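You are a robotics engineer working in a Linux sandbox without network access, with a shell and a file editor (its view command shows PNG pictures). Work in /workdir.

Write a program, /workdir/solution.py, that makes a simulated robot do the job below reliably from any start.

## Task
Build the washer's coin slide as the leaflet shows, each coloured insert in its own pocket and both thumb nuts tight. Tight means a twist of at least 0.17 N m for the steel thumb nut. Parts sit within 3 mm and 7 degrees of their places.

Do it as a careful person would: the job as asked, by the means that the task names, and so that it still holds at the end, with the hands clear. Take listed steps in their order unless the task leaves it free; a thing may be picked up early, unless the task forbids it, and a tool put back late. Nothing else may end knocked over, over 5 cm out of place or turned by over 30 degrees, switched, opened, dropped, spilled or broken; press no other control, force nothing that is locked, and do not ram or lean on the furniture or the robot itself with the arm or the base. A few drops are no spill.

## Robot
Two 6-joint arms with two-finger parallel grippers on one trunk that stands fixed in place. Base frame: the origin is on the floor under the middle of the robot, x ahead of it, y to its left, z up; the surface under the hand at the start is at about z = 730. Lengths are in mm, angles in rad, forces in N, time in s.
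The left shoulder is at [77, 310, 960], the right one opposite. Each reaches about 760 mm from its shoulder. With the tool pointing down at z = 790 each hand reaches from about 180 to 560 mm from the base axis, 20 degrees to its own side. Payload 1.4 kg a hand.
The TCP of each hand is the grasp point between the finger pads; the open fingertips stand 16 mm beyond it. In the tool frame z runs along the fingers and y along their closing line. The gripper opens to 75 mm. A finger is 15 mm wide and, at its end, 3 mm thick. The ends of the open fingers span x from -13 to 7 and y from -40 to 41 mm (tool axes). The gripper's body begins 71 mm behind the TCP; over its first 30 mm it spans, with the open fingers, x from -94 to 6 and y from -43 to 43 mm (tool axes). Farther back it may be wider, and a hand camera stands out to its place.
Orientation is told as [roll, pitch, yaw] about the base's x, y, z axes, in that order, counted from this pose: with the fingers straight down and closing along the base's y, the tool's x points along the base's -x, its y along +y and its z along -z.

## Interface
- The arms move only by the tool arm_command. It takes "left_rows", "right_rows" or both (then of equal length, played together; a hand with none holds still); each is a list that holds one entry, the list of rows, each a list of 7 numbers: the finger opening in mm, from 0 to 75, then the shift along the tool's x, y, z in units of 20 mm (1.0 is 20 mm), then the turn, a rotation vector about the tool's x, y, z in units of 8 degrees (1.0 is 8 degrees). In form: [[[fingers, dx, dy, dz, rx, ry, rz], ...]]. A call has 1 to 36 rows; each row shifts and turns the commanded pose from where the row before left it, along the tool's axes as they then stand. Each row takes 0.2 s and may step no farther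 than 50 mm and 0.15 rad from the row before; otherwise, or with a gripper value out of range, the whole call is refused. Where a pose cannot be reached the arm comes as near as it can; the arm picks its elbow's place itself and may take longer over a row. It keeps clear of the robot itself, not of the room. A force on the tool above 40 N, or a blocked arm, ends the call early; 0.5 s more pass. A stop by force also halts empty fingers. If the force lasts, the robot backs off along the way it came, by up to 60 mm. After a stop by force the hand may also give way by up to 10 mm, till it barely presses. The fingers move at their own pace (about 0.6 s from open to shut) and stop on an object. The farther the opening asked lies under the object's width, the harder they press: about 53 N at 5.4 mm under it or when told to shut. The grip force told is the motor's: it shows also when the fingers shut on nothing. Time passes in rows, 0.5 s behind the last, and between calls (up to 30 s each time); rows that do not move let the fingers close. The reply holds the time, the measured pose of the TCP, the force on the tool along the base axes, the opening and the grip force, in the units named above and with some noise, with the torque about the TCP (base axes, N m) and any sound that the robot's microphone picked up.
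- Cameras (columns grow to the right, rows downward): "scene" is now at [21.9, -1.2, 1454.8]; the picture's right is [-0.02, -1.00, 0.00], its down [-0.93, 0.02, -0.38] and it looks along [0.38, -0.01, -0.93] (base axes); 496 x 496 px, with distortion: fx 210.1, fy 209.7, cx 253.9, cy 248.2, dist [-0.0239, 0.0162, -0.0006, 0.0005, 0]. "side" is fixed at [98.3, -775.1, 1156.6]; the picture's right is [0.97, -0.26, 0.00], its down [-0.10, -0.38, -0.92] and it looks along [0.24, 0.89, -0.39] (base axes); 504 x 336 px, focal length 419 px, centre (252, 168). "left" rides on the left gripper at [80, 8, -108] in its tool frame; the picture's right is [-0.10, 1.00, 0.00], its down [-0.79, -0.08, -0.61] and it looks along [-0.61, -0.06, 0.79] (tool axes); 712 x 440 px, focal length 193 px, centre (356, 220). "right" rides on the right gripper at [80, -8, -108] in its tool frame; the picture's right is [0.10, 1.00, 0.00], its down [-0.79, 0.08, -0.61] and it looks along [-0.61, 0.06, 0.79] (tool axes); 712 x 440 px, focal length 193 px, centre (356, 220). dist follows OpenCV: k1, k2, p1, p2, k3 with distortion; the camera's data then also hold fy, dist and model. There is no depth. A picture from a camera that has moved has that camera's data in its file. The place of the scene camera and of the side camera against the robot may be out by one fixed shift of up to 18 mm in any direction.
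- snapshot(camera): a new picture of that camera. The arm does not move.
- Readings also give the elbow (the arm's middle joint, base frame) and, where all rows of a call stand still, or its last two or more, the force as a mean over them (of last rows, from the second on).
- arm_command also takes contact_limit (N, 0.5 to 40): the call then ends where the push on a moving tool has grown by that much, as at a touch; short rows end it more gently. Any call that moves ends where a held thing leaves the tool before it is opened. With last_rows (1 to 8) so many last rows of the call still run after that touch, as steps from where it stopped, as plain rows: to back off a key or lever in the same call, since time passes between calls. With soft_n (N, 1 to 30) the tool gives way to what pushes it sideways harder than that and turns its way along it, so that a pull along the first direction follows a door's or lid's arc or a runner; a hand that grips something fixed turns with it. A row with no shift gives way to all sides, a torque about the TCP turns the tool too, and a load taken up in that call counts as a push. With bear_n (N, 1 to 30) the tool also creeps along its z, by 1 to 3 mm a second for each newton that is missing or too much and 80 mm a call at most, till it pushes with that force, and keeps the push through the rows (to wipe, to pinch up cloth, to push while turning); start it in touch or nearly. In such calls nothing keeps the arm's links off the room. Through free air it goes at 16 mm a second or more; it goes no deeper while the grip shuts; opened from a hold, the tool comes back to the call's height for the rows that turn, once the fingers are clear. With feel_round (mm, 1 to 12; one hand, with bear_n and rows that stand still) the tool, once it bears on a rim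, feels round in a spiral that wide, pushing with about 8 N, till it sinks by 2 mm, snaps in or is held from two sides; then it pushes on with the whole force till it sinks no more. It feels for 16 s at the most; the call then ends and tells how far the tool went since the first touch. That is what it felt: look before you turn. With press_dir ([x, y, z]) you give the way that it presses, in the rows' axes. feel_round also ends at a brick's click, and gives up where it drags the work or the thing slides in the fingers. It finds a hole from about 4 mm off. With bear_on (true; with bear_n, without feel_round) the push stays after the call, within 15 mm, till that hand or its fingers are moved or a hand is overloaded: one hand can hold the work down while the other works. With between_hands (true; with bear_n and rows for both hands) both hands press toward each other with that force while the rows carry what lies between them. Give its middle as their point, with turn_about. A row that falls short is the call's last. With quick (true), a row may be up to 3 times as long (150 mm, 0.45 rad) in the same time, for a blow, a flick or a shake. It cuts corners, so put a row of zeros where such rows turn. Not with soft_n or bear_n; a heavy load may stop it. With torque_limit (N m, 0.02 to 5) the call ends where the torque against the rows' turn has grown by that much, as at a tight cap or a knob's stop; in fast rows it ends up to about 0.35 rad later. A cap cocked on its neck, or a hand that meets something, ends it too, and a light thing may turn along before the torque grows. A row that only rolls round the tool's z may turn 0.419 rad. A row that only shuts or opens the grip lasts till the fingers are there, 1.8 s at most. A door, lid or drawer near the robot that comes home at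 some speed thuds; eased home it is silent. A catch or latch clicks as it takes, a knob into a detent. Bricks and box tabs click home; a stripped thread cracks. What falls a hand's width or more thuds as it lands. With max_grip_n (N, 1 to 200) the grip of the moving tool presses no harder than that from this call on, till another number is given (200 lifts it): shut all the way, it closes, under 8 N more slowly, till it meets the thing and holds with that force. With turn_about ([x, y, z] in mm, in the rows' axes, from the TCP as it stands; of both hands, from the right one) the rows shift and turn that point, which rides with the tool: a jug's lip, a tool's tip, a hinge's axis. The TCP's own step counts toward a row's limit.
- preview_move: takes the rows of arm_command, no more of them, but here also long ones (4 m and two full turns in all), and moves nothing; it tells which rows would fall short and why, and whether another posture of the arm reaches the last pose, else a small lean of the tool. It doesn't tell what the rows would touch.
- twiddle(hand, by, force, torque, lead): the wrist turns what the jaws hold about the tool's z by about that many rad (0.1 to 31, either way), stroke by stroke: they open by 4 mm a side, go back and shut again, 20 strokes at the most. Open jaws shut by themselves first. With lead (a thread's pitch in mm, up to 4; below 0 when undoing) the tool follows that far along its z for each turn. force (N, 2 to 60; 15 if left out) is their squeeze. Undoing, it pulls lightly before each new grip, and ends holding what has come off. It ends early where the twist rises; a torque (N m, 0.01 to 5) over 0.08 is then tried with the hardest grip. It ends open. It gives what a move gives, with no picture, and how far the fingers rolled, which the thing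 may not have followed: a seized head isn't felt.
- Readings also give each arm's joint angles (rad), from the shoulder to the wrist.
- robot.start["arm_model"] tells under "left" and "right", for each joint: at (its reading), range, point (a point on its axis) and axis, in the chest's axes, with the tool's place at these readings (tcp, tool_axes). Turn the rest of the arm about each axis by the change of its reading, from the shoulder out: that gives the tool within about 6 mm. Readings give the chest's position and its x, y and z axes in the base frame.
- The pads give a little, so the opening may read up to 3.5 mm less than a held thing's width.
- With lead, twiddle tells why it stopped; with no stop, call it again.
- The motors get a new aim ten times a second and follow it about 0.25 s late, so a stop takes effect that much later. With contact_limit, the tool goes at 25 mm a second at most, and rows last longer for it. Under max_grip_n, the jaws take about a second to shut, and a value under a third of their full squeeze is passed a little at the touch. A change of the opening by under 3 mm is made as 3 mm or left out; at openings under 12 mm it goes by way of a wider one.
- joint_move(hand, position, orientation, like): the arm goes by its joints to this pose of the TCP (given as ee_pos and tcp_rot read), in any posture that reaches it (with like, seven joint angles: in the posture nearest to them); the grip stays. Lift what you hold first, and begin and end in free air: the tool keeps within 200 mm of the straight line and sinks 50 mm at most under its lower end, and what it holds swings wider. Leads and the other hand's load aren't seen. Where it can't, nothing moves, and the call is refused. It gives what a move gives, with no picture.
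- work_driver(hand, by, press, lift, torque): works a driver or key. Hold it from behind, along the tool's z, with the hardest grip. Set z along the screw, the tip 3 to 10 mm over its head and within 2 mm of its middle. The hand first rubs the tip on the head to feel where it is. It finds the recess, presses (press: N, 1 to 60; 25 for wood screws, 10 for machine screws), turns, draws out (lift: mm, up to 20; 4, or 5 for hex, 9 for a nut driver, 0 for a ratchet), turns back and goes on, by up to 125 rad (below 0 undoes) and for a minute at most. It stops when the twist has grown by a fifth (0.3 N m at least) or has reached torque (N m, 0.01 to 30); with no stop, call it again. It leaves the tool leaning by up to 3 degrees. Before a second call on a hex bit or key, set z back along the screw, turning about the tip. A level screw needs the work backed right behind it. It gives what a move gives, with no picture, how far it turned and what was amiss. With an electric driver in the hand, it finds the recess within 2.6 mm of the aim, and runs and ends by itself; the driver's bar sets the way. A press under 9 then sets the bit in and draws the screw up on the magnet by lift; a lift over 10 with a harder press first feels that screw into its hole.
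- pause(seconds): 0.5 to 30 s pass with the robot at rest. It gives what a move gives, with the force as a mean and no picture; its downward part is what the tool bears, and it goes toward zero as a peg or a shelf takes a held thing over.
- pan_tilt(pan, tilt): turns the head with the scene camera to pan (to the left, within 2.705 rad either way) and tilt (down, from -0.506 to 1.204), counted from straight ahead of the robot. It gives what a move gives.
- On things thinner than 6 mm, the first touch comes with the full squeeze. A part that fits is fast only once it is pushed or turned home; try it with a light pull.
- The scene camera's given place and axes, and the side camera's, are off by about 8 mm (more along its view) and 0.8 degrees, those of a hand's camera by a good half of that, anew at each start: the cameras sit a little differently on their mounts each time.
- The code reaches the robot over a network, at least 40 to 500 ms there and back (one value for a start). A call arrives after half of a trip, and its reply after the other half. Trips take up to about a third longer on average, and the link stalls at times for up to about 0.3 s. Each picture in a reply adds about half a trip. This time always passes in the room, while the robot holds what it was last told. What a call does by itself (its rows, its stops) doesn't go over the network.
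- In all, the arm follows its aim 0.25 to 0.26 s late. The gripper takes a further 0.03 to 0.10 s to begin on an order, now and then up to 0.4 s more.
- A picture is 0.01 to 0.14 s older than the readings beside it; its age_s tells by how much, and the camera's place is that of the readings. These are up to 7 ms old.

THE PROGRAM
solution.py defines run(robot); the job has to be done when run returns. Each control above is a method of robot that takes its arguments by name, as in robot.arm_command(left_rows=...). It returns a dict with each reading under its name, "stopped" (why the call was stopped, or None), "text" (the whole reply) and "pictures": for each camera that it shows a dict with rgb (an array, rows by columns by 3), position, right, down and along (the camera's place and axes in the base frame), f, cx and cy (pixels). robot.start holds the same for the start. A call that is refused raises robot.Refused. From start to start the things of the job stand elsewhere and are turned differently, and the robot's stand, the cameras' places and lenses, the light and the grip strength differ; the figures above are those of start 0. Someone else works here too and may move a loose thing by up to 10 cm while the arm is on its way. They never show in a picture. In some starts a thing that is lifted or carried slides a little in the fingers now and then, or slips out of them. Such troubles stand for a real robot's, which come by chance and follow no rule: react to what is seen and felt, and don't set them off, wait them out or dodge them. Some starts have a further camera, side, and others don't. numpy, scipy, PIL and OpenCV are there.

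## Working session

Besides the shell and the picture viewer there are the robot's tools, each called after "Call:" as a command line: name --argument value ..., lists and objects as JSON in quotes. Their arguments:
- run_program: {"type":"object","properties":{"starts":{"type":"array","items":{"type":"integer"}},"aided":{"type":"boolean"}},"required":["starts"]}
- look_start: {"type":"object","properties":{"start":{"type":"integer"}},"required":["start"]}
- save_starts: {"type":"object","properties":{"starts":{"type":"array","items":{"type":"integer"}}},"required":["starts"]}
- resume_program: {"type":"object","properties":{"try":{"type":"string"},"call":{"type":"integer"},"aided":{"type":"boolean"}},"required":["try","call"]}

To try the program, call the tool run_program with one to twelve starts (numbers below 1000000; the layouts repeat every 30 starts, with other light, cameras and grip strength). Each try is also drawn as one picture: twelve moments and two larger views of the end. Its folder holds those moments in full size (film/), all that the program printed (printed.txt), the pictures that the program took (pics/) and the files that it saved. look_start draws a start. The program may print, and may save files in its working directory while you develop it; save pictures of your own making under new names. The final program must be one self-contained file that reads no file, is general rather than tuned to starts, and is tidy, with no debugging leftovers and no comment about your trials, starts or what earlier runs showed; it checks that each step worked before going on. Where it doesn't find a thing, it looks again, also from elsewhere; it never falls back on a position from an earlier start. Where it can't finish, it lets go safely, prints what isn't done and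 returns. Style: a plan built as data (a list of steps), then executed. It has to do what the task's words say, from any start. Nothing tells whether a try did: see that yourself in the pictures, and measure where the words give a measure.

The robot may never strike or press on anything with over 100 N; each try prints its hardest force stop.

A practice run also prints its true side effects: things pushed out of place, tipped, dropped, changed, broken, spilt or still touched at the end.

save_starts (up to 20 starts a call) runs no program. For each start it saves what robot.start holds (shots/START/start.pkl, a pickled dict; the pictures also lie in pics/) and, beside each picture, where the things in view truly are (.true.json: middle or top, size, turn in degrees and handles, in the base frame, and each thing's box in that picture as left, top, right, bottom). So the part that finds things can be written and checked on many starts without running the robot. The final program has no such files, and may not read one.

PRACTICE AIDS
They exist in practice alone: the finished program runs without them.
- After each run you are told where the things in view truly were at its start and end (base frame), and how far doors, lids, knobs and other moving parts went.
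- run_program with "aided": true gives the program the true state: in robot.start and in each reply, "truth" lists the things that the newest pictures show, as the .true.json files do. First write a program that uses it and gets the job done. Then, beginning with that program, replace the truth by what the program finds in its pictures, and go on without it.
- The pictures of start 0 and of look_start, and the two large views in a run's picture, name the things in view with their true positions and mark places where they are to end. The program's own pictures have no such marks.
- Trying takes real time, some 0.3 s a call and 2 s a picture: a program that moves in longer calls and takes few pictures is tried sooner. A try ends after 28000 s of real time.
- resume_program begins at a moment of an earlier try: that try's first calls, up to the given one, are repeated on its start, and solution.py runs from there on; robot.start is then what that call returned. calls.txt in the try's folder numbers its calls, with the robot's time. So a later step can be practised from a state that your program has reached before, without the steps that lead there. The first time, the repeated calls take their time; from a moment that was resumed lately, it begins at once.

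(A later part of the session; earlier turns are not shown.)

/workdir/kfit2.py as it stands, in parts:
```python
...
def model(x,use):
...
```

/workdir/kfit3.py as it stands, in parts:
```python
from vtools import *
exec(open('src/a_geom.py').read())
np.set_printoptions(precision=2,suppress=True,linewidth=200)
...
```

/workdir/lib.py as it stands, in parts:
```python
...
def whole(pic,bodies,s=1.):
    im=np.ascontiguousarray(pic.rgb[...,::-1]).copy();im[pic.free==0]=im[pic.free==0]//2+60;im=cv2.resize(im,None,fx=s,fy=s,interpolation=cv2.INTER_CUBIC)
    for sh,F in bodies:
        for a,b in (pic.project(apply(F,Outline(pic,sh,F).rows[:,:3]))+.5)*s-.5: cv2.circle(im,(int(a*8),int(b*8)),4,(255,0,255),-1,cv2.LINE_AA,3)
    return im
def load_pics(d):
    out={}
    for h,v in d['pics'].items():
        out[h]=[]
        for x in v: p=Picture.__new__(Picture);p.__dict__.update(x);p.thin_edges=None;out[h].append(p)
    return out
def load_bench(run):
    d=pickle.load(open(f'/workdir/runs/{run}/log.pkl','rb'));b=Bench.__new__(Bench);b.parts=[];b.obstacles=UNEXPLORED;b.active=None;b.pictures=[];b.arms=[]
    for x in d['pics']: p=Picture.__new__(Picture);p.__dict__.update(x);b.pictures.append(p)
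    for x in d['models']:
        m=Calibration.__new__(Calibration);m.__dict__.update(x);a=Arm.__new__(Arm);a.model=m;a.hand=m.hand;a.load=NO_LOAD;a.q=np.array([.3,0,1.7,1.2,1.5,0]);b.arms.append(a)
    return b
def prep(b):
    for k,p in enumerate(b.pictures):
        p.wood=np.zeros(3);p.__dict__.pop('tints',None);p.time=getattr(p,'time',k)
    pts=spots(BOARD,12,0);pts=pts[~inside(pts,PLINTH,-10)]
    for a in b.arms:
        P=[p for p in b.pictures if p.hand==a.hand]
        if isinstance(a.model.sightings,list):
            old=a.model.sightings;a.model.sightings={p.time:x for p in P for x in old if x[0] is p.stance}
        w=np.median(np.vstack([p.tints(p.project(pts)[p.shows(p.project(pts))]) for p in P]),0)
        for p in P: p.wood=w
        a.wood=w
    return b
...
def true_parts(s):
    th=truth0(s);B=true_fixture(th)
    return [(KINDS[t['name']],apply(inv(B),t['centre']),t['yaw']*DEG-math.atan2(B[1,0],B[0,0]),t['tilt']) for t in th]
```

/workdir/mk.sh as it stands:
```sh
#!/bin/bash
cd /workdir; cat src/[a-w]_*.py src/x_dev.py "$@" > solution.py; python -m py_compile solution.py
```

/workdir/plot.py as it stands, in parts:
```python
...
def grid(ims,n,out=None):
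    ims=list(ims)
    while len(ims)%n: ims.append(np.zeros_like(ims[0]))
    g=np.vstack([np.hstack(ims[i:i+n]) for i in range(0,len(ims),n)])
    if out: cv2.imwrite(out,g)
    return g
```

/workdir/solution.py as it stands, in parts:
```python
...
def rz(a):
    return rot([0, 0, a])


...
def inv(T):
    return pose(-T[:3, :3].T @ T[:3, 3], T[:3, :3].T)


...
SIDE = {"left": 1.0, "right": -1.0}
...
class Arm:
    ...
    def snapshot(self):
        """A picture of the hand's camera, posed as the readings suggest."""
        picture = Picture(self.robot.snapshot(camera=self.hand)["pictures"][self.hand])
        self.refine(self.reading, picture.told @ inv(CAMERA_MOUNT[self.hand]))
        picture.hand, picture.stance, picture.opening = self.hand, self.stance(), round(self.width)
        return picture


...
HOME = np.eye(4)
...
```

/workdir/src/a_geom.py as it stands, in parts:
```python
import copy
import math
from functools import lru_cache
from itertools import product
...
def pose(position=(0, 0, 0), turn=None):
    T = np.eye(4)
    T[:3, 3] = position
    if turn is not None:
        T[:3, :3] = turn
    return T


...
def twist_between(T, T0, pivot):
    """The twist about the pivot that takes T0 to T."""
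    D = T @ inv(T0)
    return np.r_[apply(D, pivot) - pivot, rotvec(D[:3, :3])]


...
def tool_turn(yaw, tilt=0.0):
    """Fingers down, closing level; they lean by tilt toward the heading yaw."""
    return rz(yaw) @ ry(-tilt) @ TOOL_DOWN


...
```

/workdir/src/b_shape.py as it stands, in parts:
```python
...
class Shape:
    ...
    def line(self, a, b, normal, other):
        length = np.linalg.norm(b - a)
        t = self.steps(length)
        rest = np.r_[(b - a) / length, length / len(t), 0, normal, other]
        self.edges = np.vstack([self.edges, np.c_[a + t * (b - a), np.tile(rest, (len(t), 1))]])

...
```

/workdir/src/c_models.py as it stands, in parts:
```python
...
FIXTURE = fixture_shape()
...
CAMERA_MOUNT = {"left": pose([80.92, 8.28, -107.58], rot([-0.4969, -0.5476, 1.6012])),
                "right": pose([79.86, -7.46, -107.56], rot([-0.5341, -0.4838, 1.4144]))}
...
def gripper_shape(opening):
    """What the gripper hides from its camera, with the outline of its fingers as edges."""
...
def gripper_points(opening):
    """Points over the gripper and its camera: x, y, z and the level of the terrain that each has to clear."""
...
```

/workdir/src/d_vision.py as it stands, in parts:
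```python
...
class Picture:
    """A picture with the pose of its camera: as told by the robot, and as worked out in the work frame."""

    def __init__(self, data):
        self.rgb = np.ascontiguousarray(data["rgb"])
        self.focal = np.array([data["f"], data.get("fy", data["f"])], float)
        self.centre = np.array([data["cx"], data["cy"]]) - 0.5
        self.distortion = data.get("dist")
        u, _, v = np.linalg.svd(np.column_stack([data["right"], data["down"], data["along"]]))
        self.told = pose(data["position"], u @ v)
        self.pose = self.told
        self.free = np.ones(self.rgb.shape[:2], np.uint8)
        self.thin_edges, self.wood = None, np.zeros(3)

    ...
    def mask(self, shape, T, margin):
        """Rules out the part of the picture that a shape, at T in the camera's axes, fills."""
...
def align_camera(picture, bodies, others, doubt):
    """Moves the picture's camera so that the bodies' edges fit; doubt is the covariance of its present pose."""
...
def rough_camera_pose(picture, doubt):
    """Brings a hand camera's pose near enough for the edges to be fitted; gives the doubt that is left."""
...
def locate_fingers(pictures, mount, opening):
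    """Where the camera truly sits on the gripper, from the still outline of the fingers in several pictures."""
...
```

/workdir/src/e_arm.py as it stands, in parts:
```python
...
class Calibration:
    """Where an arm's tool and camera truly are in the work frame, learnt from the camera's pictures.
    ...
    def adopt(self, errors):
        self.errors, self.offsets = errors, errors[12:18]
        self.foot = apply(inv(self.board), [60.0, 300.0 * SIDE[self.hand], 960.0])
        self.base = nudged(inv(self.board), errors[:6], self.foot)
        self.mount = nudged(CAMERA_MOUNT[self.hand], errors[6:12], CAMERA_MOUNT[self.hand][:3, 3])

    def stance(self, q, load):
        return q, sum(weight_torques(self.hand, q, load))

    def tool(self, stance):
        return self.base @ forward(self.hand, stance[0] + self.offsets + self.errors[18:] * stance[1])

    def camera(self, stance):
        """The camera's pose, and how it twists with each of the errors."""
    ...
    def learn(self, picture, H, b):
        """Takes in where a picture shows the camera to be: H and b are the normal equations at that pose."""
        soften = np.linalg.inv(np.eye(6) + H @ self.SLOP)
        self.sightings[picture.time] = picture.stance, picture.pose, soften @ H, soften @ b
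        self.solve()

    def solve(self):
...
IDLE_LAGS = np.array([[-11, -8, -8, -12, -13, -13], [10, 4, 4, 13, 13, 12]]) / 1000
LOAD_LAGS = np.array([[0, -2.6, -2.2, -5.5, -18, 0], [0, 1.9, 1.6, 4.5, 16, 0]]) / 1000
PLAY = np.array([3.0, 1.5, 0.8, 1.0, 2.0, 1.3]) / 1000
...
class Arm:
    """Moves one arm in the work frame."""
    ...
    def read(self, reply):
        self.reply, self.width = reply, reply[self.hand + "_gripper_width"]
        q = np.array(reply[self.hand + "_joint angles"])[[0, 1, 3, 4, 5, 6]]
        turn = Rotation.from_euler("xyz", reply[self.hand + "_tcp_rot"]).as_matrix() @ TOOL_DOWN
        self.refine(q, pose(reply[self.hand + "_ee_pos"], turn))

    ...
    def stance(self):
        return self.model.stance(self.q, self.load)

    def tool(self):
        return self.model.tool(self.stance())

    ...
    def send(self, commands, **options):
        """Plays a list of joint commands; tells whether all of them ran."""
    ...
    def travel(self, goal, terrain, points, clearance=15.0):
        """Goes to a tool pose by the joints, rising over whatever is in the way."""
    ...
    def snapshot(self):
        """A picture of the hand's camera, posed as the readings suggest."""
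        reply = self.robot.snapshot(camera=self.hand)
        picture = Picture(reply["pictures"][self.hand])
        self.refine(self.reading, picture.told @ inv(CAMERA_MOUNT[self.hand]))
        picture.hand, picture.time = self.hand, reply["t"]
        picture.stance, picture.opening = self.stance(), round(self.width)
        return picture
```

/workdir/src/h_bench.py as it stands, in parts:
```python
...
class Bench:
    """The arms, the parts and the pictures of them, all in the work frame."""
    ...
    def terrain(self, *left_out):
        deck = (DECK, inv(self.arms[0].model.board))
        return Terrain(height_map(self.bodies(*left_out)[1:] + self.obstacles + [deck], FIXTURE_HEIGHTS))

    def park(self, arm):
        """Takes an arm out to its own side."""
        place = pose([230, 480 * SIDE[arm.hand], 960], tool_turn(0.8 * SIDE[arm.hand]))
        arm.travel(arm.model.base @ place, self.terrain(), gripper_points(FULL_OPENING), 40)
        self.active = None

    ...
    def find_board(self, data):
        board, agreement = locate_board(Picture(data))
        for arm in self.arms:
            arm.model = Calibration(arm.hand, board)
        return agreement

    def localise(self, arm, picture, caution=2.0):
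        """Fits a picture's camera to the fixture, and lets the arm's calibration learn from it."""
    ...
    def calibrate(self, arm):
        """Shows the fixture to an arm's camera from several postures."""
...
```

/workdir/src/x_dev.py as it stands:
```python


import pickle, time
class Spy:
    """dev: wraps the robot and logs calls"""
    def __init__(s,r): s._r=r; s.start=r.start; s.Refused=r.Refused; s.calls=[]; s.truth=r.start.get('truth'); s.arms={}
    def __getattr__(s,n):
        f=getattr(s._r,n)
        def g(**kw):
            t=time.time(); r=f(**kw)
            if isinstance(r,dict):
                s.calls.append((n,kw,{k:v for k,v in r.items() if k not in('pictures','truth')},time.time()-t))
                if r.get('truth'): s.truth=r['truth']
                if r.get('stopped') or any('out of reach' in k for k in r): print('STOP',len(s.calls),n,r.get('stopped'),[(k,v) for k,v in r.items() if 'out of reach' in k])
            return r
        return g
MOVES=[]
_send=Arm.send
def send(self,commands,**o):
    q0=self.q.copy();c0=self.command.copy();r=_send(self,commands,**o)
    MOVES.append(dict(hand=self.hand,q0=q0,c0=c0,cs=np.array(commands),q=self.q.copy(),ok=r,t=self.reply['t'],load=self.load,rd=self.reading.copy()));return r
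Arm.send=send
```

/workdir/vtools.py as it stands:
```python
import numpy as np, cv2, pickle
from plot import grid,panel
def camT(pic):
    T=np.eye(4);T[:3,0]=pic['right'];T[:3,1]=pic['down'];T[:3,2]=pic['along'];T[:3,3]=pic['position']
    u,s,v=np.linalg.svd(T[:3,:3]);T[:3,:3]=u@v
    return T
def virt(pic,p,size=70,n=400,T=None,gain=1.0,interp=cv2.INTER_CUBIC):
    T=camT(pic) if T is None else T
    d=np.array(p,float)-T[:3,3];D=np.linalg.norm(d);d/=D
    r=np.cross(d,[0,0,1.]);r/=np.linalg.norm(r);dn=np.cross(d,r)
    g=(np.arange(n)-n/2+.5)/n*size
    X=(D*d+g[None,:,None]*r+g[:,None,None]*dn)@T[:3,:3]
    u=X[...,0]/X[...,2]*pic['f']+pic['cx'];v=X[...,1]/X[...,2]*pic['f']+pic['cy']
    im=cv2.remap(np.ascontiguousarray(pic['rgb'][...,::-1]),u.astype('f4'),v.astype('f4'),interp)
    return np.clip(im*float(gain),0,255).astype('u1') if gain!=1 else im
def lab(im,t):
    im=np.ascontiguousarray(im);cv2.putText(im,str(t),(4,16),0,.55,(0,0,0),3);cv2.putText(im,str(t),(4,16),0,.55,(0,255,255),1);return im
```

```bash
cd /workdir && cat > t22.py <<'EOF'
from lib import *
np.set_printoptions(precision=1)
for run in sys.argv[1:]:
  b=prep(load_bench(run));MV=pickle.load(open(f'runs/{run}/log.pkl','rb'))['moves']
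  for a in b.arms:
    m=a.model;P=[p for p in b.pictures if p.hand==a.hand];D=np.diag(np.r_[[6.]*3,[.02]*3]**2)
    for p in P:
        p.pose=m.camera(p.stance)[0];p.H,p.b,p.fit=align_camera(p,[(FIXTURE,HOME)],[],rough_camera_pose(p,D))
    P=[p for p in P if p.fit>.42];n=len(P);x=np.zeros(n)
    for it in range(4):
        H=np.diag(np.r_[m.SPREAD,[.02]*n]**-2);g=-H@np.r_[m.errors,x];H[6:12,6:12]+=m.fingers[1];g[6:12]+=m.fingers[1]@(m.fingers[0]-m.errors[6:12])
        for k,p in enumerate(P):
            C,J=m.camera((p.stance[0]+np.eye(6)[0]*x[k],p.stance[1]));J=np.c_[J,np.outer(J[:,12],np.eye(n)[k])];W=np.linalg.inv(np.linalg.inv(p.H)+m.SLOP)
            H+=J.T@W@J;g-=J.T@W@twist_between(C,p.pose,p.pose[:3,3])
        st=np.linalg.solve(H,g);m.adopt(m.errors+st[:24]);x+=st[24:]
    x-=np.median(x);print(run,a.hand)
    for k,p in enumerate(P):
        mv=min([v for v in MV if v['hand']==a.hand],key=lambda v:np.abs(v['q']-p.stance[0]).max());cs=mv['cs']
        t=twist_between(m.camera((p.stance[0]+np.eye(6)[0]*x[k],p.stance[1]))[0],p.pose,p.pose[:3,3])
        print('  dJ1 %5.1f  link-rd %5.1f lag %5.1f move %5.0f last steps'%(1e3*x[k],1e3*(x[k]+p.stance[0][0]-mv['rd'][0]),1e3*(cs[-1,0]-mv['rd'][0]),1e3*(cs[-1,0]-mv['c0'][0])),1e3*np.diff(cs[-7:-2,0]),'res %.1f'%np.linalg.norm(t[:3]),'moved since %.1f'%(1e3*(p.stance[0][0]-mv['q'][0])))
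EOF
python t22.py 014_start8 014_start3 | cut -c1-120
```

```text
014_start8 left
  dJ1  -1.9  link-rd  -4.5 lag   7.4 move  1012 last steps [55.  54.9 45.7 22.8] res 0.9 moved since -0.3
  dJ1  -1.4  link-rd  -4.0 lag   8.5 move    64 last steps [8.5 8.4 7.  3.5] res 1.8 moved since 0.0
  dJ1  17.1  link-rd  15.8 lag   6.7 move    78 last steps [5.7 5.7 4.7 2.3] res 2.3 moved since 0.8
  dJ1  -0.0  link-rd  -3.0 lag  10.4 move    28 last steps [3.4 3.4 2.8 1.4] res 2.4 moved since 0.2
  dJ1   1.5  link-rd  -1.7 lag   9.1 move    70 last steps [11.5 11.8 10.   5.1] res 2.4 moved since -0.5
  dJ1   9.7  link-rd  11.2 lag  -4.1 move  -237 last steps [-39.  -39.1 -32.6 -16.3] res 1.4 moved since 0.5
  dJ1  -0.1  link-rd  -2.4 lag   7.4 move   236 last steps [24.3 25.3 21.7 11.1] res 1.6 moved since 0.0
  dJ1   2.2  link-rd   6.0 lag -11.0 move  -388 last steps [-45.7 -46.6 -39.3 -19.9] res 1.6 moved since 0.8
  dJ1   6.7  link-rd   8.9 lag  -9.1 move  -709 last steps [-107.8 -103.   -82.3  -40.1] res 4.5 moved since -0.3
  dJ1  -4.5  link-rd  -6.0 lag   4.4 move   900 last steps [65.7 66.  55.2 27.7] res 1.8 moved since -0.1
  dJ1   0.0  link-rd  -2.2 lag   9.7 move   412 last steps [17.4 17.2 14.2  7.1] res 0.6 moved since 0.7
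  dJ1  -2.2  link-rd  -3.9 lag   5.7 move   226 last steps [51.3 51.8 43.2 21.6] res 1.2 moved since 0.1
014_start8 right
  dJ1  -0.7  link-rd  -2.1 lag   3.8 move  1309 last steps [86.5 84.9 69.7 34.6] res 0.4 moved since -0.1
  dJ1  -0.4  link-rd  -2.2 lag   5.0 move   125 last steps [14.6 15.  12.9  6.6] res 0.5 moved since -0.1
  dJ1   2.8  link-rd   4.4 lag  -5.3 move   -34 last steps [-2.2 -2.2 -1.8 -0.9] res 0.6 moved since 0.2
  dJ1   0.2  link-rd  -1.7 lag   4.9 move   152 last steps [16.1 16.3 13.7  6.9] res 0.3 moved since -0.3
  dJ1   1.5  link-rd   0.1 lag   5.8 move   256 last steps [22.4 22.  18.   8.9] res 0.9 moved since 0.4
  dJ1   0.9  link-rd   0.5 lag   1.4 move  -784 last steps [-85.9 -84.  -68.7 -34. ] res 0.3 moved since 0.1
  dJ1   2.8  link-rd   3.5 lag  -2.4 move  -304 last steps [-44.8 -44.5 -36.9 -18.4] res 1.2 moved since 0.2
  dJ1  -0.7  link-rd  -2.3 lag   6.0 move   169 last steps [24.2 24.7 21.1 10.7] res 0.5 moved since 0.2
  dJ1  -1.6  link-rd  -3.6 lag   3.5 move    32 last steps [3.3 3.3 2.8 1.4] res 0.7 moved since -0.8
  dJ1  -0.2  link-rd  -1.8 lag   5.5 move   728 last steps [94.5 91.5 74.  36.4] res 0.4 moved since 0.1
  dJ1  -0.8  link-rd  -2.9 lag   6.6 move   167 last steps [29.9 30.7 26.2 13.3] res 0.6 moved since -0.0
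  dJ1   0.2  link-rd  -1.7 lag   4.6 move  -812 last steps [-110.6 -106.   -85.2  -41.7] res 1.4 moved since -0.4
014_start3 left
  dJ1  -1.1  link-rd  -2.7 lag   4.8 move  1103 last steps [56.  55.2 45.4 22.5] res 0.6 moved since -0.1
  dJ1  -2.2  link-rd  -5.3 lag   8.8 move   135 last steps [29.2 30.1 25.4 12.4] res 2.2 moved since -0.4
  dJ1  -0.7  link-rd  -3.4 lag   8.7 move    61 last steps [8.2 8.2 6.8 3.4] res 3.3 moved since -0.0
  dJ1   0.7  link-rd  -2.1 lag   8.1 move    79 last steps [3.5 3.5 2.9 1.4] res 1.6 moved since -0.3
  dJ1   2.7  link-rd   0.7 lag   8.3 move    52 last steps [8.2 8.4 7.1 3.6] res 0.9 moved since 0.5
  dJ1   0.7  link-rd  -1.1 lag   7.7 move    65 last steps [10.  10.   8.3  4.2] res 1.8 moved since 0.5
  dJ1  -3.4  link-rd  -4.5 lag   2.2 move   192 last steps [23.3 24.2 20.8 10.7] res 1.0 moved since -0.4
  dJ1   4.0  link-rd   6.4 lag  -9.0 move  -729 last steps [ -99.4 -103.1  -88.1  -44.6] res 1.1 moved since -0.0
  dJ1  -2.6  link-rd  -3.8 lag   4.7 move   416 last steps [41.3 41.4 34.6 17.4] res 0.9 moved since 0.3
  dJ1   0.0  link-rd  -2.3 lag   7.4 move    89 last steps [13.1 13.4 11.4  5.8] res 0.5 moved since -0.1
  dJ1   3.3  link-rd   5.8 lag  -8.9 move  -993 last steps [-86.6 -92.3 -82.5 -43.5] res 1.7 moved since 0.2
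  dJ1  -0.0  link-rd  -0.3 lag  -0.2 move   899 last steps [65.6 65.7 54.4 27. ] res 2.6 moved since -0.1
014_start3 right
  dJ1  -1.5  link-rd  -3.2 lag   3.7 move  1212 last steps [79.6 78.3 64.4 31.9] res 0.3 moved since -0.5
  dJ1  -2.3  link-rd  -4.4 lag   6.2 move   323 last steps [31.9 32.8 28.1 14.3] res 1.3 moved since -0.1
  dJ1   1.7  link-rd   2.8 lag  -6.2 move  -193 last steps [-31.7 -31.2 -25.6 -12.6] res 1.4 moved since -0.5
  dJ1  -0.4  link-rd  -2.6 lag   6.0 move   146 last steps [28.6 30.2 24.9 12. ] res 1.8 moved since -0.4
  dJ1  -1.7  link-rd  -3.9 lag   7.3 move    64 last steps [4.3 4.3 3.6 1.8] res 0.6 moved since 0.1
  dJ1   0.4  link-rd   2.4 lag  -8.3 move   -94 last steps [-25.1 -26.  -10.2] res 0.7 moved since -0.2
  dJ1   3.8  link-rd   4.6 lag  -1.7 move  -579 last steps [-68.9 -69.7 -58.8 -29.6] res 1.0 moved since 0.5
  dJ1   4.3  link-rd   5.5 lag  -3.8 move  -401 last steps [-60.3 -59.7 -49.2 -24.4] res 3.4 moved since 0.3
  dJ1   1.8  link-rd   4.2 lag  -7.5 move  -203 last steps [-22.3 -21.5 -17.5  -8.6] res 1.2 moved since 0.4
  dJ1  -1.5  link-rd  -4.0 lag  10.3 move    74 last steps [7.1 7.  5.8 2.8] res 1.0 moved since 0.5
  dJ1  -0.9  link-rd  -2.5 lag   3.7 move   911 last steps [105.  110.2  95.7  49. ] res 1.7 moved since -0.4
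  dJ1   3.4  link-rd   1.3 lag   6.2 move   332 last steps [50.6 50.9 42.6 21.3] res 4.7 moved since -0.2
```

```bash
cd /workdir && cat > t23.py <<'EOF'
from lib import *
b=prep(load_bench('014_start8'));a=b.arms[0];m=a.model;tp=true_parts(8)
P=[p for p in b.pictures if p.hand=='left'];ims=[]
bod=[(FIXTURE,HOME)]+[(k.shape,pose(c-k.middle,rz(y))) for k,c,y,t in tp if t==0 and k not in(SPRING,CARRIER)]
for k in (2,5,9,11):
    p=P[k];T0=m.camera(p.stance)[0];p.pose=T0
    H,bb,fit=align_camera(p,[(FIXTURE,HOME)],[],rough_camera_pose(p,np.diag(np.r_[[8.]*3,[.035]*3]**2)))
    ims.append(lab(whole(p,bod,1.35)[:400],(k,round(fit,2))))
grid(ims,2,'v/a.png')
EOF
python t23.py
```

```text
(no output)
```

View /workdir/v/a.png

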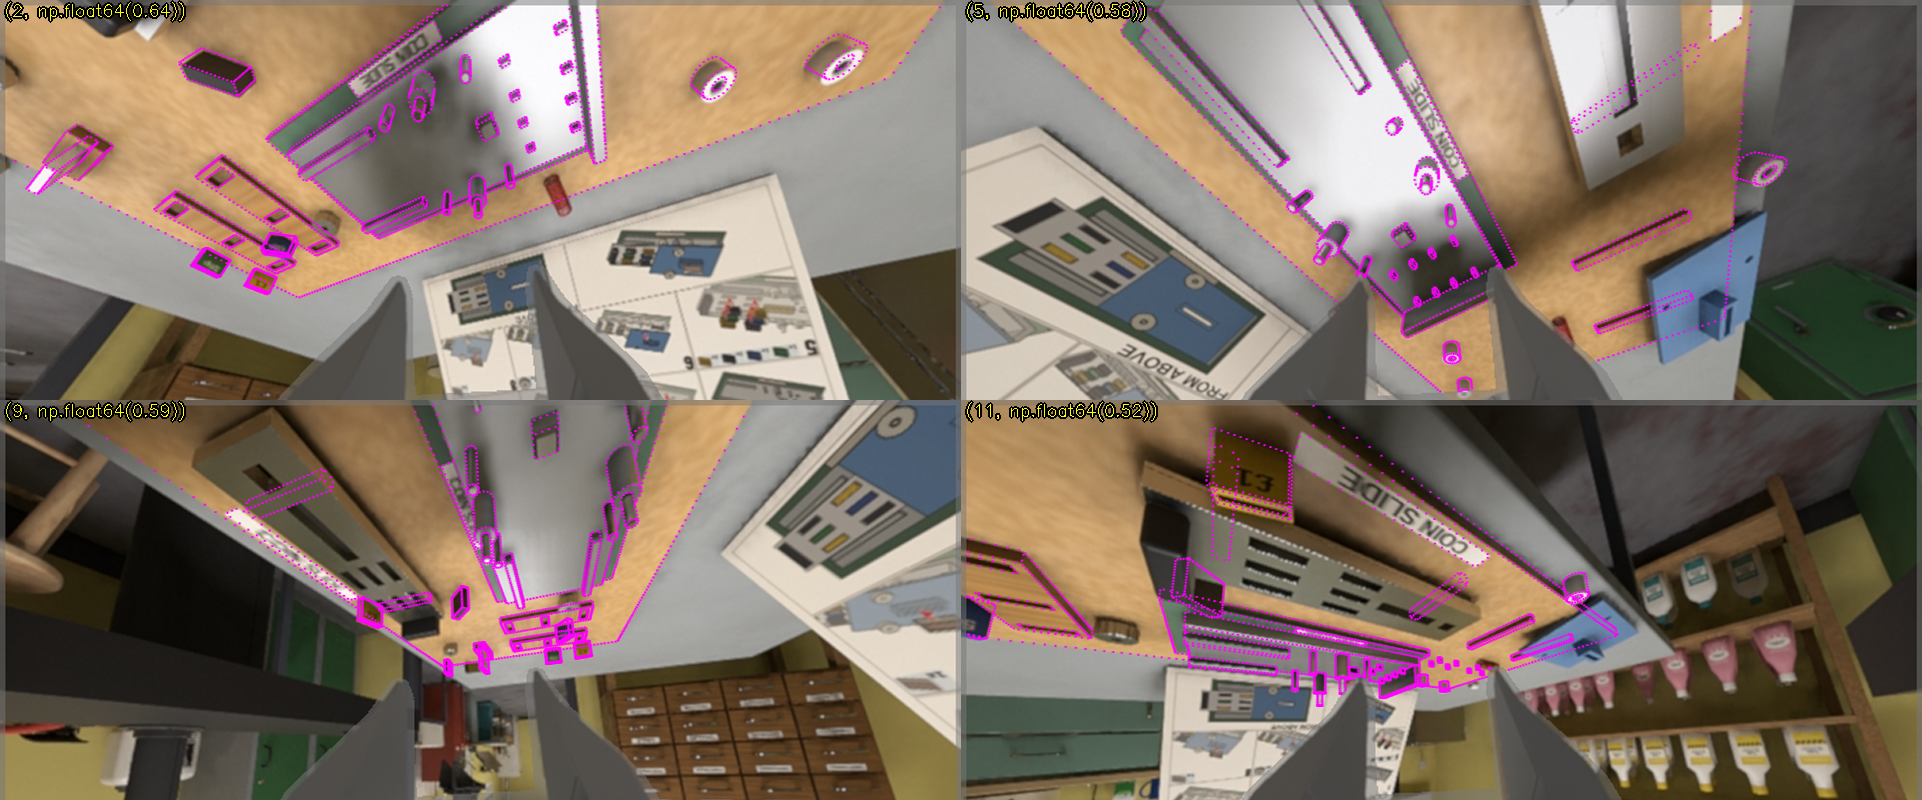

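```bash
cd /workdir && cat > t24.py <<'EOF'
from lib import *
out=[]
for run in sorted(glob.glob('runs/014*')+glob.glob('runs/013*')):
  d=pickle.load(open(run+'/log.pkl','rb'));s=int(run.split('start')[1]);MV=d['moves'];tp=true_parts(s)
  occ=[(k.shape,pose(c-k.middle,rz(y))) for k,c,y,t in tp if k in(COVER,CARRIER)]
  if '014' in run: b=prep(load_bench(run[5:]));PP={h:[p for p in b.pictures if p.hand==h] for h in SIDE};ms={a.hand:a.model for a in b.arms}
  else:
    PP=load_pics(d);ms={};b=Bench.__new__(Bench);b.parts=[]
    for h in SIDE:
        a=Arm.__new__(Arm);a.model=Calibration(h,d['B'],locate_fingers(PP[h],CAMERA_MOUNT[h],75.)[:2])
        for k,p in enumerate(PP[h]): p.time=k;p.opening=75;p.__dict__.pop('tints',None);b.localise(a,p,3)
        ms[h]=a.model
  for h in SIDE:
    m=ms[h];R=[]
    for p in PP[h]:
        p.pose=m.camera(p.stance)[0];H,bb,fit=align_camera(p,[(FIXTURE,HOME)],occ,rough_camera_pose(p,np.diag(np.r_[[6.]*3,[.02]*3]**2)))
        mv=min([v for v in MV if v['hand']==h],key=lambda v:np.abs(v['q']-p.stance[0]).max())
        rd=mv['rd']+p.stance[0]-mv['q']
        if fit>.45: R.append(dict(T=p.pose,H=H,rd=rd,tq=p.stance[1],lag=mv['cs'][-1]-rd,mv=mv,fit=fit))
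    out.append((run[5:],h,m.board,m.fingers,R))
pickle.dump(out,open('play.pkl','wb'))
EOF
python t24.py; cat > t25.py <<'EOF'
from lib import *
np.set_printoptions(precision=1)
D=pickle.load(open('play.pkl','rb'))
def lean(r):
    back,forth=IDLE_LAGS+LOAD_LAGS*np.abs(r['tq']);return np.clip((2*r['lag']-back-forth)/(forth-back),-1.2,1.2)
for run,h,B,fi,R in D:
    m=Calibration(h,B);m.fingers=fi;n=len(R);x=np.zeros((n,6));pl=np.zeros(6);sd=np.array([.004,.001,.001,.002,.002,.002])
    for it in range(6):
        H=np.diag(np.r_[m.SPREAD,[.003]*6,np.tile(sd,n)]**-2);g=-H@np.r_[m.errors,pl,x.ravel()];H[6:12,6:12]+=fi[1];g[6:12]+=fi[1]@(fi[0]-m.errors[6:12])
        for k,r in enumerate(R):
            C,J=m.camera((r['rd']-(PLAY+pl)*lean(r)+x[k],r['tq']));J=np.c_[J,-J[:,12:18]*lean(r),np.kron(np.eye(n)[k],J[:,12:18])];W=np.linalg.inv(np.linalg.inv(r['H'])+m.SLOP/4)
            H+=J.T@W@J;g-=J.T@W@twist_between(C,r['T'],r['T'][:3,3])
        st=np.linalg.solve(H,g);m.adopt(m.errors+st[:24]);pl+=st[24:30];x+=st[30:].reshape(n,6)
    print(run,h[0],n,'play',1e3*(PLAY+pl),'sd',1e3*np.sqrt(np.diag(np.linalg.inv(H)))[24:30],'xJ1',1e3*x[:,0])
EOF
python t25.py
```

```text
013_start10 l 11 play [ 7.5  0.3 -1.9 -0.4 -3.5 -1.3] sd [1.8 1.  1.3 1.4 1.3 1.3] xJ1 [ 1.4  3.1  2.1 13.3 -6.2 -4.  -1.2 -2.5 -1.8 -3.6 -0.6]
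013_start10 r 11 play [ 4.4  2.9  1.2 -0.4  2.4  0.7] sd [1.9 1.  1.1 2.1 1.4 1.2] xJ1 [-1.9 -0.6  1.6  1.1 -1.8  1.1 -0.5 -1.1  2.3  1.8 -2.2]
013_start7 l 11 play [ 3.2  1.  -0.5  0.5  0.3  1. ] sd [1.8 1.2 1.1 1.3 1.7 1.4] xJ1 [-2.4 -1.4  1.   1.4  0.7  1.2  1.8 -0.5 -1.7 -0.9  0.8]
013_start7 r 11 play [2.1 3.5 1.6 1.7 1.7 2.4] sd [2.  0.9 1.1 1.5 1.5 1. ] xJ1 [ -0.5   0.9   6.1   4.    0.5   0.7 -19.5   3.3   3.4   1.3  -0.2]
013_start8 l 11 play [ 4.3  1.8 -0.9  4.2  3.1  1.6] sd [1.8 1.  1.4 1.3 1.4 1.2] xJ1 [-1.8 -1.1 -0.9 -0.   1.4 -2.1 -5.   8.6 -0.9  3.8 -2. ]
013_start8 r 11 play [3.9 2.  0.9 1.3 1.6 1.5] sd [1.9 0.9 0.9 1.5 1.5 1.6] xJ1 [-1.6 -0.6  0.2  0.9  1.4 -1.5 -1.1  1.1 -0.2  0.4  0.8]
013_start9 l 11 play [ 3.1  2.8  1.3  0.3 -0.8 -1.6] sd [1.7 0.8 0.8 1.3 1.3 1.2] xJ1 [-1.5 -2.  -0.8 -2.   3.3 -0.4 -1.3  6.3 -1.3  2.1 -2.5]
013_start9 r 11 play [ 3.1  0.  -1.4 -2.2  0.4  1.3] sd [2.1 1.  0.9 1.2 1.4 1.3] xJ1 [-2.8 -2.5 -1.1 -1.7  3.3  1.6 -0.3 -0.1  0.1  0.8  2.7]
014_start1 l 12 play [4.6 1.8 0.5 1.6 2.2 0.4] sd [1.9 0.7 0.9 1.5 1.8 1. ] xJ1 [ 0.1  0.6  0.8  0.7  0.2 -0.8 -2.3  1.9  1.7 -2.  -0.9  0.1]
014_start1 r 12 play [4.3 2.3 0.3 1.9 2.  0.9] sd [2.  0.7 0.9 1.4 1.6 1.1] xJ1 [-1.7 -0.8  2.2 -0.8  0.7  0.1 -2.9  2.7  0.3 -0.1  0.2  0.1]
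014_start3 l 12 play [ 4.5  2.3  0.7 -0.3 -0.1 -0.5] sd [1.7 0.7 1.  1.6 1.5 1.1] xJ1 [-1.4 -1.6  0.7  1.   3.2  0.4 -2.5  2.9 -2.2  0.5  1.2 -2.1]
014_start3 r 12 play [4.5 1.3 0.4 0.4 1.8 1.2] sd [1.7 0.7 0.8 1.3 1.5 1.1] xJ1 [-1.2 -1.5  0.4  0.3 -0.6 -0.6  2.6  1.5 -0.6 -1.1 -0.7  1.3]
014_start5 l 12 play [ 3.9  2.9  1.1 -0.2  1.7  1.3] sd [1.9 1.  1.5 1.7 1.7 1. ] xJ1 [-0.9 -0.6 -0.4 -0.3 -0.5  1.7 -0.6  0.6  0.1 -0.2 -0.2  1.4]
014_start5 r 12 play [3.7 2.1 0.2 2.4 0.6 1.4] sd [1.9 0.6 0.9 1.8 1.6 1. ] xJ1 [-0.1  0.  -0.7 -0.3 -0.4 -1.1  0.9 -0.2 -0.4  0.2  1.1  0.7]
014_start8 l 12 play [ 5.2  1.6 -1.3  0.4  3.   0.9] sd [1.6 0.7 1.  1.3 1.6 1.1] xJ1 [-2.9 -2.5 14.5 -1.2  1.3  5.8 -1.9 -2.3  0.8 -6.  -1.5 -3.9]
014_start8 r 12 play [4.4 1.1 0.7 0.9 0.9 1.3] sd [2.3 0.7 0.9 1.4 2.  1. ] xJ1 [-0.5 -0.6  1.3 -0.4  1.5  0.4  1.3 -1.3 -1.3 -0.3 -0.6  0.5]
```

```bash
cd /workdir && cat >> t25.py <<'EOF'
    for k,r in enumerate(R):
        if abs(x[k,0])>.0055:
            mv=r['mv'];T=m.tool((r['rd'],r['tq']))
            print('   OUT',k,'fit %.2f'%r['fit'],'x',1e3*x[k],'q',(100*r['rd']).round(),'lag',1e3*r['lag'],'move',(1e3*(mv['cs'][-1]-mv['c0'])).round(),'rows',len(mv['cs']),'tcp',T[:3,3].round(),'sd %.1f'%np.sqrt(np.trace(np.linalg.inv(r['H'])[:3,:3])))
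EOF
python t25.py | grep -A0 OUT
```

```text
   OUT 3 fit 0.52 x [ 13.3  -1.2   0.1   3.4 -14.3   6.7] q [-15.  27. 207.  75. 154. -62.] lag [ -7.  -26.3  15.6  -5.2  -8.6   3.9] move [-925. -516.  993. -618. -338.  559.] rows 18 tcp [-205.  259.  108.] sd 3.9
   OUT 4 fit 0.67 x [-6.2  0.1 -0.4 -1.3  3.5 -1.2] q [-55.  -3. 252.  14. 102. -77.] lag [ -5.  -19.1  17.6   9.8   4.9  -5.7] move [-403. -292.  444. -593. -503. -163.] rows 10 tcp [-201.  302.  118.] sd 1.7
--
   OUT 2 fit 0.75 x [ 6.1  0.5  0.1 -0.3 -2.3  2.1] q [ 55.  79.  99. 134. 161. 135.] lag [ -6.6  11.3   4.4 -12.3  -6.2 -12.5] move [-361.   76. -149.  -22. -260. 2504.] rows 30 tcp [-29. -76. 171.] sd 1.3
   OUT 6 fit 0.59 x [-19.5  -1.5  -0.5   2.5   6.4  -6.3] q [ 41.  93.  92.  75. 206.  64.] lag [ -5.1  22.6 -18.4  -7.3   0.7   1.9] move [ -405.   652. -1129.   -65.   432.  -654.] rows 14 tcp [ 149. -163.  150.] sd 43447355.5
--
   OUT 7 fit 0.49 x [ 8.6 -0.1  0.9  5.4  3.  -3.5] q [ -48.  116.   60.  136.   87. -153.] lag [  1.6  16.8   5.  -16.1 -16.8   6.9] move [ 156.  333. -620.  275.  -39.   23.] rows 7 tcp [ -4. 345. 106.] sd 2.3
--
   OUT 7 fit 0.47 x [ 6.3 -0.  -0.2 -0.7 -0.2 -0.7] q [ -54.   -3.  247.   87.   89. -184.] lag [ -4.  -14.4  10.1  -3.7  11.5  10.6] move [-110. -495.  652.   14.   15. -208.] rows 8 tcp [-144.  349.  110.] sd 1.8
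--
   OUT 2 fit 0.64 x [14.5  0.8  1.5  6.7 -0.8  3. ] q [ 33. 105.  55. 113. 158.   3.] lag [  5.9  20.9  -2.6 -12.1   7.  -14. ] move [  78.  294. -505. -164.  393. 1467.] rows 17 tcp [ 20.   8. 162.] sd 1.0
   OUT 5 fit 0.64 x [ 5.8  0.3  0.8  3.6 -1.2 -0.3] q [ 20. 109.  73. 127. 160. 135.] lag [-4.6 16.3  2.   0.9 16.  -1.2] move [-237.  102.   19. -154. -669. -205.] rows 9 tcp [-11.  46. 100.] sd 0.7
   OUT 9 fit 0.64 x [-6.  -0.9 -0.6 -0.8 -1.1 -0.3] q [  23.   81.  108.  121.   88. -153.] lag [  4.5  23.6 -10.3 -16.7 -13.1   2.9] move [  900.   823. -1434.  1109.  -164.  -766.] rows 17 tcp [-56.   5. 153.] sd 0.7
```

```bash
cd /workdir && cat > exp_play.py <<'EOF'

def run(robot):
    robot=Spy(robot);b=Bench(robot);b.find_board(robot.start["pictures"]["scene"])
    for a in b.arms: b.park(a)
    b.find_board(robot.snapshot(camera="scene")["pictures"]["scene"]);out=[]
    for a in b.arms:
        b.calibrate(a);terr=b.terrain()
        T=pose([-10,10*SIDE[a.hand],95],tool_turn(-.3*SIDE[a.hand],.35));a.travel(T,terr,gripper_points(75.),30);a.line(T)
        for j,steps in ((0,[25,-4,-4,-4,-4,-4,-4,-4,-4,-4,4,4,4,4,4,4,4,4,4,-30,30,-14,14,100,-100]),(1,[-40,10,10,10,10,10,10,-10,-10,-10,-10,-10,-10,60])):
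            for st in steps:
                c=a.command.copy();c[j]+=st/1000;a.send([c,c]);p=a.snapshot()
                p.pose=a.model.camera(p.stance)[0];p.mask(gripper_shape(75),inv(a.model.mount),4)
                H,bb,fit=align_camera(p,[(FIXTURE,HOME)],[],rough_camera_pose(p,np.diag(np.r_[[5.]*3,[.012]*3]**2)))
                C,J=a.model.camera((a.reading,p.stance[1]));J=J[:,12:18];W=np.linalg.inv(np.linalg.inv(H)+a.model.SLOP/9)
                d=np.linalg.solve(J.T@W@J+np.diag(np.array([.02,.004,.004,.003,.003,.003])**-2),J.T@W@twist_between(p.pose,C,C[:3,3]))
                out.append((a.hand,j,st,c,a.reading.copy(),d,fit,a.reply[a.hand+'_wrist_force']))
    pickle.dump(out,open('log.pkl','wb'))
EOF
./mk.sh exp_play.py
```

```text
(no output)
```

Call:
run_program --starts '[8,2]'

```text
start 8: the program crashed; ended at 17 s after 7 calls; force stops 0; side effects: none; picture: runs/015_start8/film.png
truly, at the start (base frame, mm): coin carrier middle [404.0, 91.0, 765.0], turned -90.0 degrees; guide roller middle [629.0, 373.0, 749.0], turned 107.0 degrees; guide roller middle [316.0, 255.0, 739.0], turned 140.0 degrees; guide roller middle [607.0, 301.0, 749.0], turned -27.0 degrees; guide roller middle [617.0, 454.0, 739.0], turned 3.0 degrees; return spring middle [486.0, 342.0, 748.0], turned -92.0 degrees; return spring middle [655.0, 185.0, 748.0], turned -172.0 degrees; ratchet bar middle [398.0, -246.0, 747.0], turned 118.0 degrees; yellow coin insert middle [353.0, 23.0, 753.0], turned -73.0 degrees; black blank insert middle [459.0, 5.0, 753.0], turned -137.0 degrees; blue coin insert middle [575.0, -120.0, 753.0], turned 50.0 degrees; green coin insert middle [557.0, -225.0, 753.0], turned 176.0 degrees; black blank insert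 middle [352.0, -209.0, 753.0], turned 82.0 degrees; yellow coin insert middle [608.0, -214.0, 753.0], turned -172.0 degrees; chute cover middle [353.0, 368.0, 759.0], turned -90.0 degrees; price plate middle [438.0, -169.0, 761.0], turned -90.0 degrees
truly, at the end (base frame, mm): coin carrier middle [404.0, 91.0, 765.0], turned -90.0 degrees; guide roller middle [629.0, 373.0, 749.0], turned 107.0 degrees; guide roller middle [316.0, 255.0, 739.0], turned 140.0 degrees; guide roller middle [607.0, 301.0, 749.0], turned -27.0 degrees; guide roller middle [617.0, 454.0, 739.0], turned 3.0 degrees; return spring middle [486.0, 342.0, 748.0], turned -92.0 degrees; return spring middle [655.0, 185.0, 748.0], turned -172.0 degrees; ratchet bar middle [398.0, -246.0, 747.0], turned 118.0 degrees; yellow coin insert middle [353.0, 23.0, 753.0], turned -73.0 degrees; black blank insert middle [459.0, 5.0, 753.0], turned -137.0 degrees; blue coin insert middle [575.0, -120.0, 753.0], turned 50.0 degrees; green coin insert middle [557.0, -225.0, 753.0], turned 176.0 degrees; black blank insert middle [352.0, -209.0, 753.0], turned 82.0 degrees; yellow coin insert middle [608.0, -214.0, 753.0], turned -172.0 degrees; chute cover middle [353.0, 368.0, 759.0], turned -90.0 degrees; price plate middle [438.0, -169.0, 761.0], turned -90.0 degrees
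Traceback (most recent call last):
  File "solution.py", line 1466, in run
    b.calibrate(a);terr=b.terrain()
    ~~~~~~~~~~~^^^
  File "solution.py", line 1414, in calibrate
    pictures += self.tour(arm, choose_views(arm, self.terrain(), features, None, 5, lowest))
                ~~~~~~~~~^^^^^^^^^^^^^^^^^^^^^^^^^^^^^^^^^^^^^^^^^^^^^^^^^^^^^^^^^^^^^^^^^^^
  File "solution.py", line 1406, in tour
    pictures.append(arm.snapshot())
                    ~~~~~~~~~~~~^^
  File "solution.py", line 1092, in snapshot
    picture.hand, picture.time = self.hand, reply["t"]
                                            ~~~~~^^^^^
KeyError: 't'

start 2: the program crashed; ended at 16 s after 7 calls; force stops 0; side effects: none; picture: runs/015_start2/film.png
truly, at the start (base frame, mm): coin carrier middle [293.0, -71.0, 765.0], turned 84.0 degrees; guide roller middle [565.0, 207.0, 749.0], turned -70.0 degrees; guide roller middle [470.0, 143.0, 749.0], turned -52.0 degrees; guide roller middle [542.0, 253.0, 749.0], turned 51.0 degrees; guide roller middle [502.0, 276.0, 749.0], turned -141.0 degrees; return spring middle [415.0, 270.0, 748.0], turned 81.0 degrees; return spring middle [502.0, 203.0, 748.0], turned 26.0 degrees; ratchet bar middle [476.0, -275.0, 750.0], turned -14.0 degrees; yellow coin insert middle [542.0, -292.0, 753.0], turned 65.0 degrees; black blank insert middle [561.0, -50.0, 753.0], turned -169.0 degrees; blue coin insert middle [229.0, -291.0, 753.0], turned -166.0 degrees; green coin insert middle [546.0, -198.0, 753.0], turned 15.0 degrees; black blank insert middle [247.0, -334.0, 753.0], turned -85.0 degrees; yellow coin insert middle [363.0, -340.0, 753.0], turned -132.0 degrees; chute cover middle [302.0, 164.0, 761.0], turned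 108.0 degrees; price plate middle [335.0, -308.0, 761.0], turned -90.0 degrees
truly, at the end (base frame, mm): coin carrier middle [293.0, -71.0, 765.0], turned 84.0 degrees; guide roller middle [565.0, 207.0, 749.0], turned -70.0 degrees; guide roller middle [470.0, 143.0, 749.0], turned -52.0 degrees; guide roller middle [542.0, 253.0, 749.0], turned 51.0 degrees; guide roller middle [502.0, 276.0, 749.0], turned -141.0 degrees; return spring middle [415.0, 270.0, 748.0], turned 81.0 degrees; return spring middle [502.0, 203.0, 748.0], turned 26.0 degrees; ratchet bar middle [476.0, -275.0, 750.0], turned -14.0 degrees; yellow coin insert middle [542.0, -292.0, 753.0], turned 65.0 degrees; black blank insert middle [561.0, -50.0, 753.0], turned -169.0 degrees; blue coin insert middle [229.0, -291.0, 753.0], turned -166.0 degrees; green coin insert middle [546.0, -198.0, 753.0], turned 15.0 degrees; black blank insert middle [247.0, -334.0, 753.0], turned -85.0 degrees; yellow coin insert middle [363.0, -340.0, 753.0], turned -132.0 degrees; chute cover middle [302.0, 164.0, 761.0], turned 108.0 degrees; price plate middle [335.0, -308.0, 761.0], turned -90.0 degrees
Traceback (most recent call last):
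  File "solution.py", line 1466, in run
    b.calibrate(a);terr=b.terrain()
    ~~~~~~~~~~~^^^
  File "solution.py", line 1414, in calibrate
    pictures += self.tour(arm, choose_views(arm, self.terrain(), features, None, 5, lowest))
                ~~~~~~~~~^^^^^^^^^^^^^^^^^^^^^^^^^^^^^^^^^^^^^^^^^^^^^^^^^^^^^^^^^^^^^^^^^^^
  File "solution.py", line 1406, in tour
    pictures.append(arm.snapshot())
                    ~~~~~~~~~~~~^^
  File "solution.py", line 1092, in snapshot
    picture.hand, picture.time = self.hand, reply["t"]
                                            ~~~~~^^^^^
KeyError: 't'
```

```bash
cd /workdir && cat > t26.py <<'EOF'
from lib import *
np.set_printoptions(precision=1,formatter={'float':lambda x:'%5.1f'%x},linewidth=250)
for f in sorted(glob.glob('runs/015*/log.pkl')):
    D=pickle.load(open(f,'rb'))
    for h in SIDE:
        for j in(0,1):
            R=[r for r in D if r[0]==h and r[1]==j];rd=np.array([r[4][j] for r in R])*1e3;c=np.array([r[3][j] for r in R])*1e3;d=np.array([r[5][j] for r in R])*1e3
            print(f[5:15],h,j,'fit %.2f'%min(r[6] for r in R));print(' rd  ',rd-rd[0]);print(' lag ',c-rd);print(' l-rd',d);print(' link',rd+d-rd[0]-d[0])
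EOF
python t26.py
```

```text
(no output)
```

```bash
cd /workdir && python - <<'EOF'
s=open('src/e_arm.py').read()
s=s.replace('''        reply = self.robot.snapshot(camera=self.hand)
        picture = Picture(reply["pictures"][self.hand])
''','''        picture = Picture(self.robot.snapshot(camera=self.hand)["pictures"][self.hand])
''').replace('''picture.hand, picture.time = self.hand, reply["t"]
        picture.stance, picture.opening = self.stance(), round(self.width)''','picture.hand, picture.stance, picture.opening = self.hand, self.stance(), round(self.width)').replace("self.sightings[picture.time]","self.sightings[picture.number]")
open('src/e_arm.py','w').write(s)
s=open('src/d_vision.py').read()
s=s.replace('''    def __init__(self, data):
        self.rgb =''','''    numbers = itertools.count()

    def __init__(self, data):
        self.number = next(self.numbers)
        self.rgb =''')
open('src/d_vision.py','w').write(s)
s=open('src/a_geom.py').read().replace("import copy\n","import copy\nimport itertools\n");open('src/a_geom.py','w').write(s)
s=open('lib.py').read().replace("p.time=getattr(p,'time',k)","p.number=getattr(p,'number',k)").replace("{p.time:","{p.number:");open('lib.py','w').write(s)
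EOF
./mk.sh exp_play.py; sed -i 's/015/016/' t26.py
```

```text
(no output)
```

Call:
run_program --starts '[8,2]'

```text
start 8: the program ran to its end; ended at 205 s after 186 calls; force stops 0; side effects: none; picture: runs/016_start8/film.png
truly, at the start (base frame, mm): coin carrier middle [404.0, 91.0, 765.0], turned -90.0 degrees; guide roller middle [629.0, 373.0, 749.0], turned 107.0 degrees; guide roller middle [316.0, 255.0, 739.0], turned 140.0 degrees; guide roller middle [607.0, 301.0, 749.0], turned -27.0 degrees; guide roller middle [617.0, 454.0, 739.0], turned 3.0 degrees; return spring middle [486.0, 342.0, 748.0], turned -92.0 degrees; return spring middle [655.0, 185.0, 748.0], turned -172.0 degrees; ratchet bar middle [398.0, -246.0, 747.0], turned 118.0 degrees; yellow coin insert middle [353.0, 23.0, 753.0], turned -73.0 degrees; black blank insert middle [459.0, 5.0, 753.0], turned -137.0 degrees; blue coin insert middle [575.0, -120.0, 753.0], turned 50.0 degrees; green coin insert middle [557.0, -225.0, 753.0], turned 176.0 degrees; black blank insert middle [352.0, -209.0, 753.0], turned 82.0 degrees; yellow coin insert middle [608.0, -214.0, 753.0], turned -172.0 degrees; chute cover middle [353.0, 368.0, 759.0], turned -90.0 degrees; price plate middle [438.0, -169.0, 761.0], turned -90.0 degrees
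truly, at the end (base frame, mm): coin carrier middle [404.0, 91.0, 765.0], turned -90.0 degrees; guide roller middle [629.0, 373.0, 749.0], turned 107.0 degrees; guide roller middle [316.0, 255.0, 739.0], turned 140.0 degrees; guide roller middle [607.0, 301.0, 749.0], turned -27.0 degrees; guide roller middle [617.0, 454.0, 739.0], turned 3.0 degrees; return spring middle [486.0, 342.0, 748.0], turned -92.0 degrees; return spring middle [655.0, 185.0, 748.0], turned -172.0 degrees; ratchet bar middle [398.0, -246.0, 747.0], turned 118.0 degrees; yellow coin insert middle [353.0, 23.0, 753.0], turned -73.0 degrees; black blank insert middle [459.0, 5.0, 753.0], turned -137.0 degrees; blue coin insert middle [575.0, -120.0, 753.0], turned 50.0 degrees; green coin insert middle [557.0, -225.0, 753.0], turned 176.0 degrees; black blank insert middle [352.0, -209.0, 753.0], turned 82.0 degrees; yellow coin insert middle [608.0, -214.0, 753.0], turned -172.0 degrees; chute cover middle [353.0, 368.0, 759.0], turned -90.0 degrees; price plate middle [438.0, -169.0, 761.0], turned -90.0 degrees

start 2: the program ran to its end; ended at 195 s after 186 calls; force stops 0; side effects: none; picture: runs/016_start2/film.png
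truly, at the start (base frame, mm): coin carrier middle [293.0, -71.0, 765.0], turned 84.0 degrees; guide roller middle [565.0, 207.0, 749.0], turned -70.0 degrees; guide roller middle [470.0, 143.0, 749.0], turned -52.0 degrees; guide roller middle [542.0, 253.0, 749.0], turned 51.0 degrees; guide roller middle [502.0, 276.0, 749.0], turned -141.0 degrees; return spring middle [415.0, 270.0, 748.0], turned 81.0 degrees; return spring middle [502.0, 203.0, 748.0], turned 26.0 degrees; ratchet bar middle [476.0, -275.0, 750.0], turned -14.0 degrees; yellow coin insert middle [542.0, -292.0, 753.0], turned 65.0 degrees; black blank insert middle [561.0, -50.0, 753.0], turned -169.0 degrees; blue coin insert middle [229.0, -291.0, 753.0], turned -166.0 degrees; green coin insert middle [546.0, -198.0, 753.0], turned 15.0 degrees; black blank insert middle [247.0, -334.0, 753.0], turned -85.0 degrees; yellow coin insert middle [363.0, -340.0, 753.0], turned -132.0 degrees; chute cover middle [302.0, 164.0, 761.0], turned 108.0 degrees; price plate middle [335.0, -308.0, 761.0], turned -90.0 degrees
truly, at the end (base frame, mm): coin carrier middle [293.0, -71.0, 765.0], turned 84.0 degrees; guide roller middle [565.0, 207.0, 749.0], turned -70.0 degrees; guide roller middle [470.0, 143.0, 749.0], turned -52.0 degrees; guide roller middle [542.0, 253.0, 749.0], turned 51.0 degrees; guide roller middle [502.0, 276.0, 749.0], turned -141.0 degrees; return spring middle [415.0, 270.0, 748.0], turned 81.0 degrees; return spring middle [502.0, 203.0, 748.0], turned 26.0 degrees; ratchet bar middle [476.0, -275.0, 750.0], turned -14.0 degrees; yellow coin insert middle [542.0, -292.0, 753.0], turned 65.0 degrees; black blank insert middle [561.0, -50.0, 753.0], turned -169.0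 degrees; blue coin insert middle [229.0, -291.0, 753.0], turned -166.0 degrees; green coin insert middle [546.0, -198.0, 753.0], turned 15.0 degrees; black blank insert middle [247.0, -334.0, 753.0], turned -85.0 degrees; yellow coin insert middle [363.0, -340.0, 753.0], turned -132.0 degrees; chute cover middle [302.0, 164.0, 761.0], turned 108.0 degrees; price plate middle [335.0, -308.0, 761.0], turned -90.0 degrees
```

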